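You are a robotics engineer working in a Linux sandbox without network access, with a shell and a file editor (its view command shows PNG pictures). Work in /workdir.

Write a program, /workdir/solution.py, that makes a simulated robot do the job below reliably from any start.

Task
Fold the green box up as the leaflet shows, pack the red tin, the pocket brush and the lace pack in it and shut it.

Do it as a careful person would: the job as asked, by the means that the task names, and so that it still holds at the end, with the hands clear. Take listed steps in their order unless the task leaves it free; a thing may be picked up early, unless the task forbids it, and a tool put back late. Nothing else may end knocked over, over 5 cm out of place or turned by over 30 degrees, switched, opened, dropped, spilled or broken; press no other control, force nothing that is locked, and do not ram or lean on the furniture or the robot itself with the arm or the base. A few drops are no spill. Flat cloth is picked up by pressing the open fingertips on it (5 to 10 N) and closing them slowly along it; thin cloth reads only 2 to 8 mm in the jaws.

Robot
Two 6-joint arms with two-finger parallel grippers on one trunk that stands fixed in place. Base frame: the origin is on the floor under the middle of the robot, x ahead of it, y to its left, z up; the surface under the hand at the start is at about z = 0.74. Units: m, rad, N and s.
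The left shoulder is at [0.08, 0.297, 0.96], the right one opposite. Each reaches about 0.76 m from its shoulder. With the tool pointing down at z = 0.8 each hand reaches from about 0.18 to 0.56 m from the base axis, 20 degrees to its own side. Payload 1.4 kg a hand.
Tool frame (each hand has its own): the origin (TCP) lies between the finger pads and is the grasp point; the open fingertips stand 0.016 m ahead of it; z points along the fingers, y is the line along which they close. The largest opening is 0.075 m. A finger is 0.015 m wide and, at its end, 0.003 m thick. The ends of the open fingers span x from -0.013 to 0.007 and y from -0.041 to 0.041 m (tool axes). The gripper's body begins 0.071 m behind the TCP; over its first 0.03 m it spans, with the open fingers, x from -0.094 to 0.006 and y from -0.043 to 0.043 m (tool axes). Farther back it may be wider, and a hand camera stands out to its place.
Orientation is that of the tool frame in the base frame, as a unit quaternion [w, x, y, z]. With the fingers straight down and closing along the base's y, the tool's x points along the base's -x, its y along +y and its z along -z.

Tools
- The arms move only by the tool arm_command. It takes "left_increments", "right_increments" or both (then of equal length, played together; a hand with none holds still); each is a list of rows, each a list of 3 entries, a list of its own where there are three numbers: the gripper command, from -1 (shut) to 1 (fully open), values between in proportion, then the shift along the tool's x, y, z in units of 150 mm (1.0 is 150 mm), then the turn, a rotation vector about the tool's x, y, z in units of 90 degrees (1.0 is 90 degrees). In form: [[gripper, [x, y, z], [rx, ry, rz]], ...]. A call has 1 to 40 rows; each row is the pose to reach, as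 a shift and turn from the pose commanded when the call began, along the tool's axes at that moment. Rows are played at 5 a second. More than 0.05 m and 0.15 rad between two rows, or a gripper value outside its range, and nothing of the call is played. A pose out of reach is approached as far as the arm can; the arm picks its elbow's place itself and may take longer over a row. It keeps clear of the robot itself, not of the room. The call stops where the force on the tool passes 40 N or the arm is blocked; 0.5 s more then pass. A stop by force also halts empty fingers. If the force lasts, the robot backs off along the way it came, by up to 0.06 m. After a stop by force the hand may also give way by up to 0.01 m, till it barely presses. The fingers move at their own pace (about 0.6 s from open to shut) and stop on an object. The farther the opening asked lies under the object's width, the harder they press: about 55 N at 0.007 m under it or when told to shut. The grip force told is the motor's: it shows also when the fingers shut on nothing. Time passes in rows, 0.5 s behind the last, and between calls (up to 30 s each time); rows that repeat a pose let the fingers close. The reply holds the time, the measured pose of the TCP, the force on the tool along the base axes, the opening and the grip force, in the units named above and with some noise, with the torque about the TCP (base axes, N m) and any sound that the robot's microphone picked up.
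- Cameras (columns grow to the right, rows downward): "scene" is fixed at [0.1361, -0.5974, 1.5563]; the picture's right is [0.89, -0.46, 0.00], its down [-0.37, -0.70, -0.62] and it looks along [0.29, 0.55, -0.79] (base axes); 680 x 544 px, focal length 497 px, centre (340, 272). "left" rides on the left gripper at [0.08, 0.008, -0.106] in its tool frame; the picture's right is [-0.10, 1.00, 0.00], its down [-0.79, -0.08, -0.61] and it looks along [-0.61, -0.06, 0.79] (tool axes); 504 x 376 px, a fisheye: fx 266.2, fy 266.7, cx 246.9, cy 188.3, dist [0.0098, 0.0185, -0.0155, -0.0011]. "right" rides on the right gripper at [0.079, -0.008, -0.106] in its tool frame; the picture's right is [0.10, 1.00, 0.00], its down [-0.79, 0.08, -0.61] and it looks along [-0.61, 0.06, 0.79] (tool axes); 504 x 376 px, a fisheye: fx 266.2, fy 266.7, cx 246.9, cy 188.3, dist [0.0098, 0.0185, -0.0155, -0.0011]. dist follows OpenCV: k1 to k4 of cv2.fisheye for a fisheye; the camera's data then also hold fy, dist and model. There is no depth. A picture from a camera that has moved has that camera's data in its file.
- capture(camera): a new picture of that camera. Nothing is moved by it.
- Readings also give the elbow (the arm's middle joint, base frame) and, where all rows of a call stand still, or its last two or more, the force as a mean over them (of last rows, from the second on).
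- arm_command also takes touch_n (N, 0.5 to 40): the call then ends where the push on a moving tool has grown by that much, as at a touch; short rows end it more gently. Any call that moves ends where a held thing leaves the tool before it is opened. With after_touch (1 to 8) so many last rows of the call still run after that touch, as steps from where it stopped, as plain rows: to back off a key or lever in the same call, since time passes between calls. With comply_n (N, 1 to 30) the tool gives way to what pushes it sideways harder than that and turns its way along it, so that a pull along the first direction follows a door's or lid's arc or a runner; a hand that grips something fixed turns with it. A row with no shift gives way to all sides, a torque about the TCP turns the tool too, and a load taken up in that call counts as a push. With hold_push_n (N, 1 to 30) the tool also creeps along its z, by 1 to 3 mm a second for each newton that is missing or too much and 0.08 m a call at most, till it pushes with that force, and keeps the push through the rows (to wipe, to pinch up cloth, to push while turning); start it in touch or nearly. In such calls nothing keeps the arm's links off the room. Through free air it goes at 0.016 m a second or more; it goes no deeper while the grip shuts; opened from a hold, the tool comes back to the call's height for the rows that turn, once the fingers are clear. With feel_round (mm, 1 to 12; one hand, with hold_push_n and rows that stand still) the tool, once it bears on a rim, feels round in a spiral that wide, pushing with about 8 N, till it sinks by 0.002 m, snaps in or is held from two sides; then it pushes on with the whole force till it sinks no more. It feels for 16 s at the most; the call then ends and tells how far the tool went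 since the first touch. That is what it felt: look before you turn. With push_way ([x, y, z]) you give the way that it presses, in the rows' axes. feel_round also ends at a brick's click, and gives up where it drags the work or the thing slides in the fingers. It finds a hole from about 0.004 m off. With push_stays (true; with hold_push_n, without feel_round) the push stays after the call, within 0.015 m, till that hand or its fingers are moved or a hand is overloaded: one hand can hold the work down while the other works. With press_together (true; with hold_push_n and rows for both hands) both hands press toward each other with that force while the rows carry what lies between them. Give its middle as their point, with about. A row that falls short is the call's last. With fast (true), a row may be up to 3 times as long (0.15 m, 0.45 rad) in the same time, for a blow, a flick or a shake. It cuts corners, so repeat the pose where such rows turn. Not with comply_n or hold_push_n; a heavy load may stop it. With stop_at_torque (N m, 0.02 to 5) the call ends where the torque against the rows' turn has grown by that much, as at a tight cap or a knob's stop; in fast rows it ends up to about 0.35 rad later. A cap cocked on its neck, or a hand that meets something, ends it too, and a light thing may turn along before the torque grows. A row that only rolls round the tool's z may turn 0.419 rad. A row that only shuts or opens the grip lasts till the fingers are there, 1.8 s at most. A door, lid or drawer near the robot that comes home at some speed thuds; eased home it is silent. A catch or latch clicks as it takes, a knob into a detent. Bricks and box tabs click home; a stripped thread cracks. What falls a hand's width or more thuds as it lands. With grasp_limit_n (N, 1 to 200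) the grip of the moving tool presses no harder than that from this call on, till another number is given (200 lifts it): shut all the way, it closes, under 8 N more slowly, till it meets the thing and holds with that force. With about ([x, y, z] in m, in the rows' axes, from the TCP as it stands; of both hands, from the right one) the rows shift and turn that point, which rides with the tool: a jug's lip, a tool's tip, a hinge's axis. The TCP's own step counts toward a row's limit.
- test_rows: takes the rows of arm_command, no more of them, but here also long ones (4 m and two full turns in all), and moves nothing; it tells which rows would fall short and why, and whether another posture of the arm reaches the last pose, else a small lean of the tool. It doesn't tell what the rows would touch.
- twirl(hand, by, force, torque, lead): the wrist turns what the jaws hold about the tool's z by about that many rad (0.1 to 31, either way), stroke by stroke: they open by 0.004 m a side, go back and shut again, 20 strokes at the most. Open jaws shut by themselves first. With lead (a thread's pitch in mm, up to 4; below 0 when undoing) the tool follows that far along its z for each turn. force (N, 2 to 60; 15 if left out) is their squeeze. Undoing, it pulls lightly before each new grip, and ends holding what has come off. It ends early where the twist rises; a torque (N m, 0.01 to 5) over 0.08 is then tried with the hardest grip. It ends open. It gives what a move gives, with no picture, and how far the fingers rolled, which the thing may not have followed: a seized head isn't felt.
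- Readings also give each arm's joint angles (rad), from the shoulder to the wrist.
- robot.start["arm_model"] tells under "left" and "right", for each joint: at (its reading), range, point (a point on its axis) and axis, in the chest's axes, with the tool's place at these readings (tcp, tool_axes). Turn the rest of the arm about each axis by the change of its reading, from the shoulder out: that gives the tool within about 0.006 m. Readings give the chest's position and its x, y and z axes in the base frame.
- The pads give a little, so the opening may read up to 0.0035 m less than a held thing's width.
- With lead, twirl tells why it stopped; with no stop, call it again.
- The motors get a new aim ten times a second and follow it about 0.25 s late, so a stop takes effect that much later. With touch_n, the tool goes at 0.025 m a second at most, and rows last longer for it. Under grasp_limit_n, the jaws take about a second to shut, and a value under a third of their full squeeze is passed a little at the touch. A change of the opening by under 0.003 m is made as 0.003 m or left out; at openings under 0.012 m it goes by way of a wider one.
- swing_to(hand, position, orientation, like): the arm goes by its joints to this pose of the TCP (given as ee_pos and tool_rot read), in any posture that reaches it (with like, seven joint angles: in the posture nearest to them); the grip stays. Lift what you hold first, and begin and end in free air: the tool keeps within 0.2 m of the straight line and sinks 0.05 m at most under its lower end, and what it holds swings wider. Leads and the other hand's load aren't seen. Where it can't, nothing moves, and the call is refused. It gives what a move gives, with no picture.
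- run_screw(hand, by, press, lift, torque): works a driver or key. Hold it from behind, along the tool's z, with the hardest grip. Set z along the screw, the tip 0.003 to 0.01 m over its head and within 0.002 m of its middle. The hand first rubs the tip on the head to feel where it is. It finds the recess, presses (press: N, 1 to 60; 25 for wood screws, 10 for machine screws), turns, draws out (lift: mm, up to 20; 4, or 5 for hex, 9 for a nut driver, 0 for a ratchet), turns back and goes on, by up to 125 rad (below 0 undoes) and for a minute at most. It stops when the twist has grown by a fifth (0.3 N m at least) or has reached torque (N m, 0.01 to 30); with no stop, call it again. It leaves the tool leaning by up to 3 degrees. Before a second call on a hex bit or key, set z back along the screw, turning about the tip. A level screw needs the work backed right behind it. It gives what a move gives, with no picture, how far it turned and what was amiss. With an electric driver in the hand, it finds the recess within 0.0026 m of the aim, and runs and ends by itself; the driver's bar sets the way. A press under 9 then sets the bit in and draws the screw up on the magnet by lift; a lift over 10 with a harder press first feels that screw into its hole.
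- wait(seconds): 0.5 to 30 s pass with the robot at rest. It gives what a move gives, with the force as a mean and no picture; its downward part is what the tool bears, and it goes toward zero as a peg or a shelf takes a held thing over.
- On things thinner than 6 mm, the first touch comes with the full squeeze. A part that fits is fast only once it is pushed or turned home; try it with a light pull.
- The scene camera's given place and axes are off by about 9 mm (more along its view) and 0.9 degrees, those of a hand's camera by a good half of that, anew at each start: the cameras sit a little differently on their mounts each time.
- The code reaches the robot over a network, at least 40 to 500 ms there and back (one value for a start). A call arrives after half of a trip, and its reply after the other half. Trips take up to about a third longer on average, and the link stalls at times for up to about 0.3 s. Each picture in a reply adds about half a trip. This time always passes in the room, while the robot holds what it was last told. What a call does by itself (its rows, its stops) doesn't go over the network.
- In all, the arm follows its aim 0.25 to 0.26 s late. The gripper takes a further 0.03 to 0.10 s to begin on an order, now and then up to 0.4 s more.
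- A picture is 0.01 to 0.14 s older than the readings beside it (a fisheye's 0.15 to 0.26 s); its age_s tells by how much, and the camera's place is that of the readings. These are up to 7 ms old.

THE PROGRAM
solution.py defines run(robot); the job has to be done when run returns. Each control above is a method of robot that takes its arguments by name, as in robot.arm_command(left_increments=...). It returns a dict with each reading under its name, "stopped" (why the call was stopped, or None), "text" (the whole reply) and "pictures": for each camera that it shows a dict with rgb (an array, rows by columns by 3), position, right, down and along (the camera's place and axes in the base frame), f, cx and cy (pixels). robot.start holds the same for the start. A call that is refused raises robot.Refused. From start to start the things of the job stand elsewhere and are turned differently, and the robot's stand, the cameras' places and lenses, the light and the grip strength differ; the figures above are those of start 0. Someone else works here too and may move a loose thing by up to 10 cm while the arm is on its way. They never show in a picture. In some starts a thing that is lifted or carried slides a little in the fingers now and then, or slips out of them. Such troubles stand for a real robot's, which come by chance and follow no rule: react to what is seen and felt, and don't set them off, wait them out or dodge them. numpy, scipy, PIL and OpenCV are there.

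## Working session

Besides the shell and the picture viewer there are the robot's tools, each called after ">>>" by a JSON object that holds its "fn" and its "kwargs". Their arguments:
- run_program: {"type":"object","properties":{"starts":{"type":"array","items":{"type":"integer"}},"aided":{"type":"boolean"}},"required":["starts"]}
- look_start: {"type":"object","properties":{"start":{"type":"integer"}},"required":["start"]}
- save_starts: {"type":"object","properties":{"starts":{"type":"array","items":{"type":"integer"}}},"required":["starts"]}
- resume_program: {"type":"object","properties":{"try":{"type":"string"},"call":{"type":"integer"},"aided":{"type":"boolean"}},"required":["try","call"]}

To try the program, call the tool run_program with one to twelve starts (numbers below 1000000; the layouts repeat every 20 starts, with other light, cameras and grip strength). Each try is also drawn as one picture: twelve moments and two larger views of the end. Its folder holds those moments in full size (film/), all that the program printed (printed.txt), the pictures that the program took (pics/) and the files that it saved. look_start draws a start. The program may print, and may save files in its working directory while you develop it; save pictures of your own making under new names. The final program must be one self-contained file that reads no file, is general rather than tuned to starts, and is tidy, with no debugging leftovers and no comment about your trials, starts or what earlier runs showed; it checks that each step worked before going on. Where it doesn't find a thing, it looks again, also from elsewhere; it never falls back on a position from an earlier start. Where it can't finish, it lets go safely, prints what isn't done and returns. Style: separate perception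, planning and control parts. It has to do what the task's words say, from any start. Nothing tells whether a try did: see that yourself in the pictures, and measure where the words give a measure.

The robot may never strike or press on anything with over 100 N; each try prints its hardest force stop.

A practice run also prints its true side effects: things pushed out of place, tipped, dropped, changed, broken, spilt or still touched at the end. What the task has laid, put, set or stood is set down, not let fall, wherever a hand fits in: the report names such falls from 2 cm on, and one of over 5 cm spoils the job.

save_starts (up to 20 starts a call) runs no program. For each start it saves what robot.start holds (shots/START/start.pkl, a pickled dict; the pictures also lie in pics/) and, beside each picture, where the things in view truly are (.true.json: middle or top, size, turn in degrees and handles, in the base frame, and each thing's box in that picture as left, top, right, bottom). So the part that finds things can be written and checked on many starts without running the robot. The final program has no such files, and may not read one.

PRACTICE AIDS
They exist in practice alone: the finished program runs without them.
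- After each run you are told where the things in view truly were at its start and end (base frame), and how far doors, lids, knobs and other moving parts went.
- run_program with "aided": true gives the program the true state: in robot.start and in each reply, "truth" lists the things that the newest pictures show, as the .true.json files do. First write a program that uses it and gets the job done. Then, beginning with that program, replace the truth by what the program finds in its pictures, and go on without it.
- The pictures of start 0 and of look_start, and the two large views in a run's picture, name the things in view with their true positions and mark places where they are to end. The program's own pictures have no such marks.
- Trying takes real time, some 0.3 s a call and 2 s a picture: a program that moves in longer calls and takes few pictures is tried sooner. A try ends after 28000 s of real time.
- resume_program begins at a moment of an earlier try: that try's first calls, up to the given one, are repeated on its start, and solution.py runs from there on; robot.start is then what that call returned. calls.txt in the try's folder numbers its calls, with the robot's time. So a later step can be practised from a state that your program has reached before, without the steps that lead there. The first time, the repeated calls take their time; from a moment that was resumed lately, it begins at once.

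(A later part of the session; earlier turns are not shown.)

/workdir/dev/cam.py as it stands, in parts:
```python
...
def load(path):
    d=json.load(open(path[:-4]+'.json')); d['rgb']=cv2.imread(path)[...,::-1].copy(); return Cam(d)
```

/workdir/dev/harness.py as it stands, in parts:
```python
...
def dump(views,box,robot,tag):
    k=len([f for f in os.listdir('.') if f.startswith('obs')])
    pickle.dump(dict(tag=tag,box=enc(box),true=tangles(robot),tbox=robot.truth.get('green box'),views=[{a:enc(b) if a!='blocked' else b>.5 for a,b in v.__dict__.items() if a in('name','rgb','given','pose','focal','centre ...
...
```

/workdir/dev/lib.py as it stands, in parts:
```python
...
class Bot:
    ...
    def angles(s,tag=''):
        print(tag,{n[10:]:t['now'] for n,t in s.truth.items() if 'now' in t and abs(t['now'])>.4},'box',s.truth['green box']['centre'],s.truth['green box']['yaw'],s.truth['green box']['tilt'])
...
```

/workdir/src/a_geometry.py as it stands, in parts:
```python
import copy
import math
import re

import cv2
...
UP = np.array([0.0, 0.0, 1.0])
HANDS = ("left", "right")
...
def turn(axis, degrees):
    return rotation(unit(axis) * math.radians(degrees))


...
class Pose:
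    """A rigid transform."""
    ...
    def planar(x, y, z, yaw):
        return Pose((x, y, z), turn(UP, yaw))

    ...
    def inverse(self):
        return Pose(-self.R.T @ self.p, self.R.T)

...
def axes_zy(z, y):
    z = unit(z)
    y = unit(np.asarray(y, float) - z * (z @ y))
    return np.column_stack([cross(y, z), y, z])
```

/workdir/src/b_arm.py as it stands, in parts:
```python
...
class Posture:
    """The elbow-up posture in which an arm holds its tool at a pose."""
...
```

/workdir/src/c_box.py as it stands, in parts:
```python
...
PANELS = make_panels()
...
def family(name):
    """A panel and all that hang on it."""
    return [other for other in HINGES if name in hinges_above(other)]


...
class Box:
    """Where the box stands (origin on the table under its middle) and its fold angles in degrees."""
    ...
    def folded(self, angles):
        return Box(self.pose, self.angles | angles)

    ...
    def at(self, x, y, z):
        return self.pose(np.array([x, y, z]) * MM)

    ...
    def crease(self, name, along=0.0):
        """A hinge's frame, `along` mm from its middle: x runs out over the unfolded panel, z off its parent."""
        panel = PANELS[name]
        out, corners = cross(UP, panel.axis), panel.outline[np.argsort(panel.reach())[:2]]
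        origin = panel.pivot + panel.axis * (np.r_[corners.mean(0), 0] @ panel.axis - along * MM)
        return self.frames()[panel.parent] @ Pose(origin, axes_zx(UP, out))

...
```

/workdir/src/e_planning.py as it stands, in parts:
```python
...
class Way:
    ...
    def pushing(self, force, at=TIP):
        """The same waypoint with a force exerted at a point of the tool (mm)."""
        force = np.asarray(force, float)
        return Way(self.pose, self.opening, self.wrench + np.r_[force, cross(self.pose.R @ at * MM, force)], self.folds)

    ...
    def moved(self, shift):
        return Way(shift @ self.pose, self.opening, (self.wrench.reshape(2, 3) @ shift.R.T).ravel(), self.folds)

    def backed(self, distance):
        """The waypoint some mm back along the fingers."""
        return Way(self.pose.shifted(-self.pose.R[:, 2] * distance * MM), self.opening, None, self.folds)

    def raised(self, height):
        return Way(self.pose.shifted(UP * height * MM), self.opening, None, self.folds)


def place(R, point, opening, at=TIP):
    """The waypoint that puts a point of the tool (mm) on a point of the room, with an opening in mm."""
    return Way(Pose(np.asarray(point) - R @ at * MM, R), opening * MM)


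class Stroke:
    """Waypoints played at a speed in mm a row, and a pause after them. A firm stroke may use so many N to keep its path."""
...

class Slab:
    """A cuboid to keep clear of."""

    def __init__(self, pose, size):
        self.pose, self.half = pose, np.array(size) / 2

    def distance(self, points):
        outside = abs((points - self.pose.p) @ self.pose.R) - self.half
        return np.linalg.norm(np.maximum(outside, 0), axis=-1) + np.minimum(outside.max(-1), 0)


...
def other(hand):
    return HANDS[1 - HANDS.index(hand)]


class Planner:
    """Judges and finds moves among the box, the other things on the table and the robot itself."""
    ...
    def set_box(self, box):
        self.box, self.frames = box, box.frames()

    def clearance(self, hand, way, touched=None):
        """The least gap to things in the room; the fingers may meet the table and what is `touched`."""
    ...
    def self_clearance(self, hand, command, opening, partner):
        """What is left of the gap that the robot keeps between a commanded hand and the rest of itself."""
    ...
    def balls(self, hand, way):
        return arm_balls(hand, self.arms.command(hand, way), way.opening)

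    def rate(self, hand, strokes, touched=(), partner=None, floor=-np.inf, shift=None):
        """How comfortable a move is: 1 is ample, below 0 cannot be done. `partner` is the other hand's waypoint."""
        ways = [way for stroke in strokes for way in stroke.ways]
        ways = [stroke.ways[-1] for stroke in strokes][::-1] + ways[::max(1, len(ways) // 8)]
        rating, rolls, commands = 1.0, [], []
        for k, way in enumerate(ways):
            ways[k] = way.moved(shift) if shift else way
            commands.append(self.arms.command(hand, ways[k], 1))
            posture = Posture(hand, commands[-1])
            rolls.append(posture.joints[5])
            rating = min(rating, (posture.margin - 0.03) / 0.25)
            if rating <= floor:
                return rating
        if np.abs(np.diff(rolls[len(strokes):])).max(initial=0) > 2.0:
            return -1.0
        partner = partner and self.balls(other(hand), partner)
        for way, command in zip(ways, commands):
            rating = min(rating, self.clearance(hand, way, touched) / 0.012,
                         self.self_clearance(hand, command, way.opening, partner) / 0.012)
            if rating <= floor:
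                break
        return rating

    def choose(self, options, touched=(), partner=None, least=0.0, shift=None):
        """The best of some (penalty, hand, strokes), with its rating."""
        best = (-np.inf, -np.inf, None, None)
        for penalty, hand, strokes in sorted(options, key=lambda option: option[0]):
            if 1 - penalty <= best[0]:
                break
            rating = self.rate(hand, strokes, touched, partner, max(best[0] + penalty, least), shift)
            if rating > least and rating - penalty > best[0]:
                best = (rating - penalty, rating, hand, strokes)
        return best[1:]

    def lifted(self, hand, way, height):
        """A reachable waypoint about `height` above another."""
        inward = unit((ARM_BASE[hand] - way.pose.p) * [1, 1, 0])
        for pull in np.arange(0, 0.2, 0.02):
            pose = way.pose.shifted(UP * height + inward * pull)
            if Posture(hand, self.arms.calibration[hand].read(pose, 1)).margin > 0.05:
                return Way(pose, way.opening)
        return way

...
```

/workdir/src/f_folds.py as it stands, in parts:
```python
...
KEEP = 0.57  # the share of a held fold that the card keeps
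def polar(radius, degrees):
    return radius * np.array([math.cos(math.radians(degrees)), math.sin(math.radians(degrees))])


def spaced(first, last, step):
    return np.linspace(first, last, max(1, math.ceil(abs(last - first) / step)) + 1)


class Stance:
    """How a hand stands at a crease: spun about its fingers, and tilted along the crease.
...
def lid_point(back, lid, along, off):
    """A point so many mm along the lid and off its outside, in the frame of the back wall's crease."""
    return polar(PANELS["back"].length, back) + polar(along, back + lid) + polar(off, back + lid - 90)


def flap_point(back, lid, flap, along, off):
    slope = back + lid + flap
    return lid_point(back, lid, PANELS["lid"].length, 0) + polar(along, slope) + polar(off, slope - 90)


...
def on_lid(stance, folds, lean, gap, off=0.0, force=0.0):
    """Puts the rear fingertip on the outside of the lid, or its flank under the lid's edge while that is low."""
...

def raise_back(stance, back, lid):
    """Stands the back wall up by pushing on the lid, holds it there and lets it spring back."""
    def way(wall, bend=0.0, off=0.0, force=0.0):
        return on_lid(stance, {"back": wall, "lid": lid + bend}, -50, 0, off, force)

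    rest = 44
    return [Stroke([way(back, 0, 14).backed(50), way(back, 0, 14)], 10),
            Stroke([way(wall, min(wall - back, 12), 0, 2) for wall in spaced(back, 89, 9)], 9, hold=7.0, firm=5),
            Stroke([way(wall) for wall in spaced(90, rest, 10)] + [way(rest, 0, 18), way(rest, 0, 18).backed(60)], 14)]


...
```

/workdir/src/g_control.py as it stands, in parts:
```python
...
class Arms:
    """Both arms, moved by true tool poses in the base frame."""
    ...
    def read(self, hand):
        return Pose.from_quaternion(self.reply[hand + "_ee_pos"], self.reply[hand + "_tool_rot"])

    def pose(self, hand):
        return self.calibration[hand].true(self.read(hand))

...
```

```bash
cd /workdir && cp -r src v/src_ctx3 && cp dev/harness.py v/harness_ctx3.py
git -C /workdir status 2>/dev/null | head -1; mv src/g_control.py src/h_control.py; python3 - <<'E'
s=open('src/f_folds.py').read()
a=s.index('def raise_back'); 
s=s[:a]+'''def raise_back(stance, back, lid, top):
    """Stands the back wall up by pushing on the lid, holds it there and lets it spring back."""
    def way(wall, bend=0.0, off=0.0, force=0.0):
        return on_lid(stance, {"back": wall, "lid": lid + bend}, -50, 0, off, force)

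    rest = KEEP * top - 7
    return [Stroke([way(back, 0, 14).backed(50), way(back, 0, 14)], 10),
            Stroke([way(wall, min(wall - back, 12), 0, 2) for wall in spaced(back, top, 9)], 9, hold=7.0, firm=5),
            Stroke([way(wall) for wall in spaced(top, rest, 10)] + [way(rest, 0, 18), way(rest, 0, 18).backed(60)], 14)]


def shut(stance, back, lid, flap):
    """Pushes the lid over with the rear fingertip; the front one folds the flap in behind the rim."""
    def way(wall, cover, lean, gap, off=0.0, force=0.0, tuck=flap):
        return on_lid(stance, {"back": wall, "lid": cover, "flap": tuck}, lean, gap, off, force)

    def tucking(cover, tuck, force):
        reach = lid_point(90, cover, 105, 3) - flap_point(90, cover, tuck, 33, 3)
        lean, gap = math.degrees(math.atan2(reach[1], reach[0])), np.linalg.norm(reach) - 3
        push = polar(force, cover + 255)
        return way(90, cover, lean, gap, 0, 1, tuck).pushing(stance.crease.R @ [push[0], 0, push[1]],
                                                             (stance.corner, -stance.outer * gap / 2, 16))

    bent = min(lid + (90 - back) / 3, 50)
    before, flush = way(back, lid, -50, 0, 15), way(90, 90, 0, 51, tuck=90)
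    rising = [way(wall, np.interp(wall, (back, 90), (lid, bent)), -50, 0, 0, 1.5) for wall in spaced(back, 90, 8)]
    over = [way(90, cover, -48, 0, 0, 2) for cover in spaced(bent, 55, 8)[1:]]
    return [Stroke([before.backed(50), before], 10), Stroke(rising + over, 8, firm=5),
            Stroke([way(90, 55, -42, 72, 0, 2), way(90, 58, -22, 72, 0, 2), tucking(60, flap, 0)], 6, firm=5),
            Stroke([tucking(61, tuck, 5) for tuck in spaced(flap, 114, 11)[1:]], 5, firm=7, settle=1.5),
            Stroke([tucking(cover, 114, 5) for cover in spaced(61, 76, 4)[1:]], 5, firm=7),
            Stroke([way(90, 79, 14, 54, 0, 2, 95), way(90, 84, 0, 54, 0, 3, 92)], 5),
            Stroke([flush.pushing(-UP * force) for force in (4, 12)], 5, hold=1.5),
            Stroke([flush, flush.raised(60)], 10)]


def pin(R, point, opening, force, drag=(0, 0, 0)):
    """Presses the fingertips on a point of the card, and takes them off again."""
    down = place(R, point, opening)
    approach = [down.raised(12).backed(55), down.raised(8)]
    return [Stroke(approach, 15), Stroke([down, down.pushing(-UP * force), down.pushing(drag - UP * force)], 6),
            Stroke([down] + approach[::-1], 15)]


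'''
open('src/f_folds.py','w').write(s)

s=open('src/e_planning.py').read()
a=s.index('    def rate('); b=s.index('    def lifted(')
s=s[:a]+'''    def rate(self, hand, strokes, touched=(), partner=None, floor=-np.inf, shift=None):
        """How comfortable a move is: 1 is ample, below 0 cannot be done. `partner` is the other arm's balls."""
        ways = [way for stroke in strokes for way in stroke.ways]
        ways = [stroke.ways[-1] for stroke in strokes][::-1] + ways[::max(1, len(ways) // 8)]
        rating, rolls, commands = 1.0, [], []
        for k, way in enumerate(ways):
            ways[k] = way.moved(shift) if shift else way
            if Posture(hand, ways[k].pose).margin < -0.25:
                return -1.0
            commands.append(self.arms.command(hand, ways[k], 1))
            posture = Posture(hand, commands[-1])
            rolls.append(posture.joints[5])
            rating = min(rating, (posture.margin - 0.03) / 0.25)
            if rating <= floor:
                return rating
        if np.abs(np.diff(rolls[len(strokes):])).max(initial=0) > 2.0:
            return -1.0
        for way, command in zip(ways, commands):
            rating = min(rating, self.self_clearance(hand, command, way.opening, partner) / 0.012)
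            rating = min(rating, self.clearance(hand, way, touched) / 0.012) if rating > floor else rating
            if rating <= floor:
                break
        return rating

    def with_box(self, box):
        planner = copy.copy(self)
        planner.set_box(box)
        return planner

    def plan(self, action, least=0.0, pose=None, enough=np.inf):
        """The best way to do an action, or None; with `pose`, as if the box stood there."""
        planner, shift = self, None
        if pose:
            planner, shift = self.with_box(Box(pose, self.box.angles)), pose @ self.box.pose.inverse()
        best, worth = None, -np.inf
        for option in sorted(action.options, key=lambda option: option.penalty):
            for hand in action.hands:
                floor = max(worth + option.penalty, least)
                if floor >= 1 or best and best.rating >= enough:
                    return best
                rating, pin = planner.rate(hand, option.strokes, action.touched, None, floor, shift), None
                if rating > floor and option.pins:
                    steady, pin = planner.beside(hand, option, floor, shift)
                    rating = min(rating, steady) if pin else rating - option.pins.need
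                if rating > floor:
                    best, worth = Plan(hand, option, pin, rating), rating - option.penalty
        return best

    def beside(self, hand, option, floor, shift):
        """The best pin for the other hand that stays clear of a move, with its rating."""
        pins = option.pins
        ways = [way for stroke in option.strokes[pins.during] for way in stroke.ways]
        ways = ways[::-max(1, len(ways) // 6)]
        partner = tuple(map(np.concatenate, zip(*[self.balls(hand, way.moved(shift) if shift else way) for way in ways])))
        planner, best, worth = self.with_box(self.box.folded(pins.folds)), (0.0, None), -np.inf
        for pin in sorted(pins.options, key=lambda option: option.penalty):
            if max(worth + pin.penalty, floor) >= 1:
                break
            least = max(worth + pin.penalty, floor)
            rating = planner.rate(other(hand), pin.strokes[1:2], pins.touched, partner, least, shift)
            if rating > least and self.rate(other(hand), pin.strokes[:1], pins.touched, None, 0.1, shift) > 0.1:
                best, worth = (rating, pin.strokes), rating - pin.penalty
        return best

'''+s[b:]
s=s.replace('''class Slab:''','''class Option:
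    """One way to do something, whose strokes are worked out only when asked for."""

    def __init__(self, penalty, make, *arguments, pins=None):
        self.penalty, self.make, self.arguments, self.pins = penalty, make, arguments, pins

    @functools.cached_property
    def strokes(self):
        return self.make(*self.arguments)


class Pins:
    """Options for steadying the box with the other hand, `during` some strokes that bring it to `folds`."""

    def __init__(self, options, touched, folds=None, during=slice(None), need=9.0):
        self.options, self.touched, self.folds, self.during, self.need = options, touched, folds or {}, during, need


class Action:
    """All the options for one step, and what the fingers may touch in it."""

    def __init__(self, name, options, touched, hands=HANDS):
        self.name, self.options, self.touched, self.hands = name, options, touched, hands


class Plan:
    def __init__(self, hand, option, pin, rating):
        self.hand, self.option, self.strokes, self.pin, self.rating = hand, option, option.strokes, pin, rating


class Slab:''')
open('src/e_planning.py','w').write(s)
s=open('src/a_geometry.py').read()
s=s.replace("import copy\nimport math","import copy\nimport functools\nimport itertools\nimport math")
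open('src/a_geometry.py','w').write(s)
E
cat > src/g_actions.py <<'E'
# =============================================================================
# Planning: the options for each step
# =============================================================================

SIDES = [("side", 1), ("side", -1)]
WINGS = [("wing", 1), ("wing", -1)]
FRONT_EARS = [("front ear", 1), ("front ear", -1)]
BACK_EARS = [("back ear", 1), ("back ear", -1)]
FRONT = ["front", "rim", "inner"] + FRONT_EARS
LID = ["back", "lid", "flap"] + WINGS


def both(*values):
    return [sign * value for value in values for sign in ((1, -1) if value else (1,))]


def stances(box, name, spins, tilts, alongs):
    creases = {along: box.crease(name, along) for along in alongs}
    return [(abs(tilt) / 150 + abs(along) / 400, Stance(creases[along], spin, tilt))
            for spin, tilt, along in itertools.product(spins, tilts, alongs)]


def presses(box, spots, leans, tilts, spins, force, drag=0.0):
    """Options for pressing on a spot of the box, the hand leaning over to its front; earlier values are preferred."""
    def make(spot, lean, tilt, spin):
        R = box.pose.R @ turn((1, 0, 0), lean) @ turn((0, 1, 0), tilt) @ axes_zy(-UP, (1, 0, 0)) @ turn(UP, spin)
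        return pin(R, box.at(*spot), 0, force, box.way(0, 1, 0) * drag)

    return [Option(k / 40 + j / 20 + abs(tilt) / 200, make, spot, lean, tilt, spin)
            for (k, spot), (j, lean), tilt, spin in itertools.product(enumerate(spots), enumerate(leans), tilts, spins)]


def fold_action(box, name, top):
    """The next stage in creasing a panel that lies on the table, until it has been held at `top`."""
    length, angle = PANELS[name].length, box.angles[name]
    if angle < 14:
        return Action("pry", [Option(penalty + (50 - lean) / 60, pry, stance, length, angle, lean)
                              for penalty, stance in stances(box, name, (0, 180), both(0, 15), both(0, 20))
                              for lean in (50, 42, 35)], family(name))
    if angle < 62 or top < 135:
        return Action("swing", [Option(penalty + (top - reach) / 60, raise_and_swing, stance, length, angle, reach)
                                for penalty, stance in stances(box, name, (0, 180), both(0, 20, 35), both(0, 25))
                                for reach in ({top} if top < 135 else (140, 130, 120, 112))], family(name))
    return Action("press", [Option(penalty, press_over, stance, length, angle, top)
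                            for penalty, stance in stances(box, name, (90, -90), both(0, 20), both(0, 20))], family(name))


def ear_action(box, name):
    angle, up = box.angles[name], np.sign(box.crease(name).R[2, 1])
    pins = Pins(presses(box, [(0, -180, 3), (60, -185, 3), (-60, -185, 3)], (25, 45), both(0, 25), (0, 90, 180, 270), 7)
                + presses(box, [(0, 180, 3), (0, 250, 3)], (-25, -45), both(0, 25), (0, 90, 180, 270), 7), ["inner", "lid"])
    return Action("ear", [Option(abs(tilt) / 150 + (145 - top) / 30, roll_ear,
                                 Stance(box.crease(name, up * 8), spin, tilt - up * 90), angle, top, pins=pins)
                          for spin, tilt, top in itertools.product((0, 180), both(0, 10, 20), (145, 138))],
                  [name, PANELS[name].parent])


def roll_action(box):
    pins = Pins(presses(box, [(0, 30, 3)], (-25, -15, -35), both(0, 20), (90, 270), 11), ["base"], during=slice(2, 4))
    return Action("roll", [Option(penalty, roll_over, stance, box.angles["inner"], pins=pins)
                           for penalty, stance in stances(box, "front", (0, 180), both(0, 12, 25, 35), (0,))], FRONT)


def seat_action(box):
    spots = [(x, -76, 65) for x in both(0, 30)]
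    return Action("seat", presses(box, spots, (-10, -20, 0), both(0, 20, 35), (0, 90, 180, 270), 21), FRONT)


def base_pins(box, folds):
    return Pins(presses(box, [(0, y, 3) for y in (5, -10, 20)], (25, 32, 18), both(0, 15), (0, 90, 180, 270), 12),
                ["base"], folds)


def lift_action(box):
    pins = base_pins(box, {"back": 55})
    return Action("lift", [Option((50 - top) / 40 + abs(tilt) / 150 + abs(along) / 400, lift_lid, box, along, spin, tilt, top,
                                  pins=pins)
                           for top, spin, tilt, along in itertools.product((50, 42), (0, 180), both(0, 15, 30), both(0, 25))],
                  LID)


def raise_action(box):
    back, lid = box.angles["back"], box.angles["lid"]
    pins = {top: base_pins(box, {"back": top, "lid": lid + 12}) for top in (89, 82, 75)}
    return Action("raise", [Option(penalty + (89 - top) / 40, raise_back, stance, back, lid, top, pins=pins[top])
                            for penalty, stance in stances(box, "back", (0, 180), both(0, 15, 30), (0,))
                            for top in pins], LID)


def shut_action(box):
    pins = {side: Pins(presses(box, [(side * x, -78, 62) for x in (35, 48)], (70, 64, 76), both(0, 20), (90, 270), 16, 4),
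                       FRONT, {"back": 90, "lid": 55}, slice(2, 5)) for side in (1, -1)}
    return Action("shut", [Option(abs(tilt) / 150 + abs(along) / 200, shut, Stance(box.crease("back", along), spin, tilt),
                                  *(box.angles[name] for name in LID[:3]), pins=pins[np.sign(along)])
                           for spin, tilt, along in itertools.product((0, 180), both(0, 10, 20, 28), both(25, 40))],
                  LID + FRONT)


def drag_action(box, goal):
    shift = goal @ box.pose.inverse()
    return Action("drag", [Option(penalty, carry, stance, box.angles[name], shift) for name in SIDES if box.angles[name] > 60
                           for penalty, stance in stances(box, name, (0, 180), both(0, 20, 35), both(0, 25))], SIDES)


E
cat > dev/maps.py <<'E'
import glob,pickle,time,sys
for f in sorted(glob.glob('/workdir/src/[a-h]*.py')): exec(compile(open(f).read(),f,'exec'))
class R: start=pickle.load(open('/workdir/shots/9/start.pkl','rb'))
A=Arms(R()); P=Planner(A)
S1,S2=SIDES; W1,W2=WINGS
up={S1:88,S2:88}; ears=up|{n:84 for n in FRONT_EARS+BACK_EARS}; fr=ears|dict(front=90,rim=90,inner=90); lid=fr|{'flap':70,W1:92,W2:92}
OPS={'s+pry':({},lambda b:fold_action(b,S1,150)),'s+sw':({S1:22},lambda b:fold_action(b,S1,150)),'s+pr':({S1:75},lambda b:fold_action(b,S1,150)),
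's-pry':({},lambda b:fold_action(b,S2,150)),'s-sw':({S2:22},lambda b:fold_action(b,S2,150)),'s-pr':({S2:75},lambda b:fold_action(b,S2,150)),
'fe+':(up,lambda b:ear_action(b,FRONT_EARS[0])),'fe-':(up,lambda b:ear_action(b,FRONT_EARS[1])),'be+':(up,lambda b:ear_action(b,BACK_EARS[0])),'be-':(up,lambda b:ear_action(b,BACK_EARS[1])),
'inpry':(ears,lambda b:fold_action(b,'inner',50)),'roll':(ears|dict(inner=18),roll_action),'seat':(fr,seat_action),
'flpry':(fr,lambda b:fold_action(b,'flap',125)),'flsw':(fr|dict(flap=22),lambda b:fold_action(b,'flap',125)),
'w+pry':(fr|dict(flap=70),lambda b:fold_action(b,W1,156)),'w+sw':(fr|{'flap':70,W1:22},lambda b:fold_action(b,W1,156)),'w+pr':(fr|{'flap':70,W1:75},lambda b:fold_action(b,W1,156)),
'w-pry':(fr|dict(flap=70),lambda b:fold_action(b,W2,156)),'w-sw':(fr|{'flap':70,W2:22},lambda b:fold_action(b,W2,156)),'w-pr':(fr|{'flap':70,W2:75},lambda b:fold_action(b,W2,156)),
'lift':(lid,lift_action),'raise':(lid|dict(back=18),raise_action),'shut':(lid|dict(back=40),shut_action)}
XS=(.31,.34,.37,.40,.43,.46); YS=(-.06,-.11,-.16,-.21,-.26); WS=(150,165,180,195,210)
if __name__=='__main__':
  out={}
  for n in sys.argv[2:] or OPS:
    ang,mk=OPS[n]; P.set_box(Box(Pose.planar(.38,-.15,.74,180),ang)); act=mk(P.box); t=time.time(); M=np.zeros((len(WS),len(XS),len(YS)))
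    for i,j,k in np.ndindex(M.shape):
        p=P.plan(act,.25,Pose.planar(XS[j],YS[k],.74,WS[i]),enough=.85); M[i,j,k]=max(p.rating-p.option.penalty/2,.1) if p else 0
    out[n]=M; print(n,'%.0fs'%(time.time()-t),flush=True); pickle.dump(M,open('/workdir/v/map_%s.pkl'%n,'wb'))
E
(timeout 570 python3 dev/maps.py x s+pry s+sw s+pr s-pry s-sw s-pr fe+ fe- be+ be- inpry roll seat > v/m1.txt 2>&1 &) ; timeout 570 python3 dev/maps.py x shut lift raise flpry flsw w+pry w+sw w+pr w-pry w-sw w-pr | tr '\n' ' '; cat v/m1.txt | tr '\n' ' '
```

```text
shut 28s lift 18s raise 15s flpry 5s flsw 3s w+pry 14s w+sw 18s w+pr 3s w-pry 7s w-sw 7s w-pr 2s s+pry 16s s+sw 17s s+pr 2s s-pry 5s s-sw 3s s-pr 2s fe+ 12s fe- 6s be+ 6s be- 5s inpry 17s roll 12s seat 1s 
```

```bash
cd /workdir && wc -l src/* dev/*.py && ls v | head -100
```

```text
   116 src/a_geometry.py
   123 src/b_arm.py
   129 src/c_box.py
   257 src/d_vision.py
   239 src/e_planning.py
   234 src/f_folds.py
   104 src/g_actions.py
   139 src/h_control.py
    15 dev/a3.py
    30 dev/a4.py
    48 dev/a5.py
    40 dev/a6.py
    13 dev/a7.py
     6 dev/all.py
    26 dev/cam.py
    22 dev/e1.py
    29 dev/e2.py
    20 dev/e3.py
   231 dev/harness.py
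    22 dev/lay.py
    72 dev/lib.py
    22 dev/maps.py
    85 dev/model.py
     8 dev/mont.py
    15 dev/t1.py
    10 dev/t2.py
     6 dev/t3.py
    15 dev/t4.py
    11 dev/x1.py
  2087 total
all1.png
all2.png
harness_ctx3.py
lay.png
leaf.png
m.png
m1.txt
map_be+.pkl
map_be-.pkl
map_fe+.pkl
map_fe-.pkl
map_flpry.pkl
map_flsw.pkl
map_inpry.pkl
map_lift.pkl
map_raise.pkl
map_roll.pkl
map_s+pr.pkl
map_s+pry.pkl
map_s+sw.pkl
map_s-pr.pkl
map_s-pry.pkl
map_s-sw.pkl
map_seat.pkl
map_shut.pkl
map_w+pr.pkl
map_w+pry.pkl
map_w+sw.pkl
map_w-pr.pkl
map_w-pry.pkl
map_w-sw.pkl
src_ctx3
```

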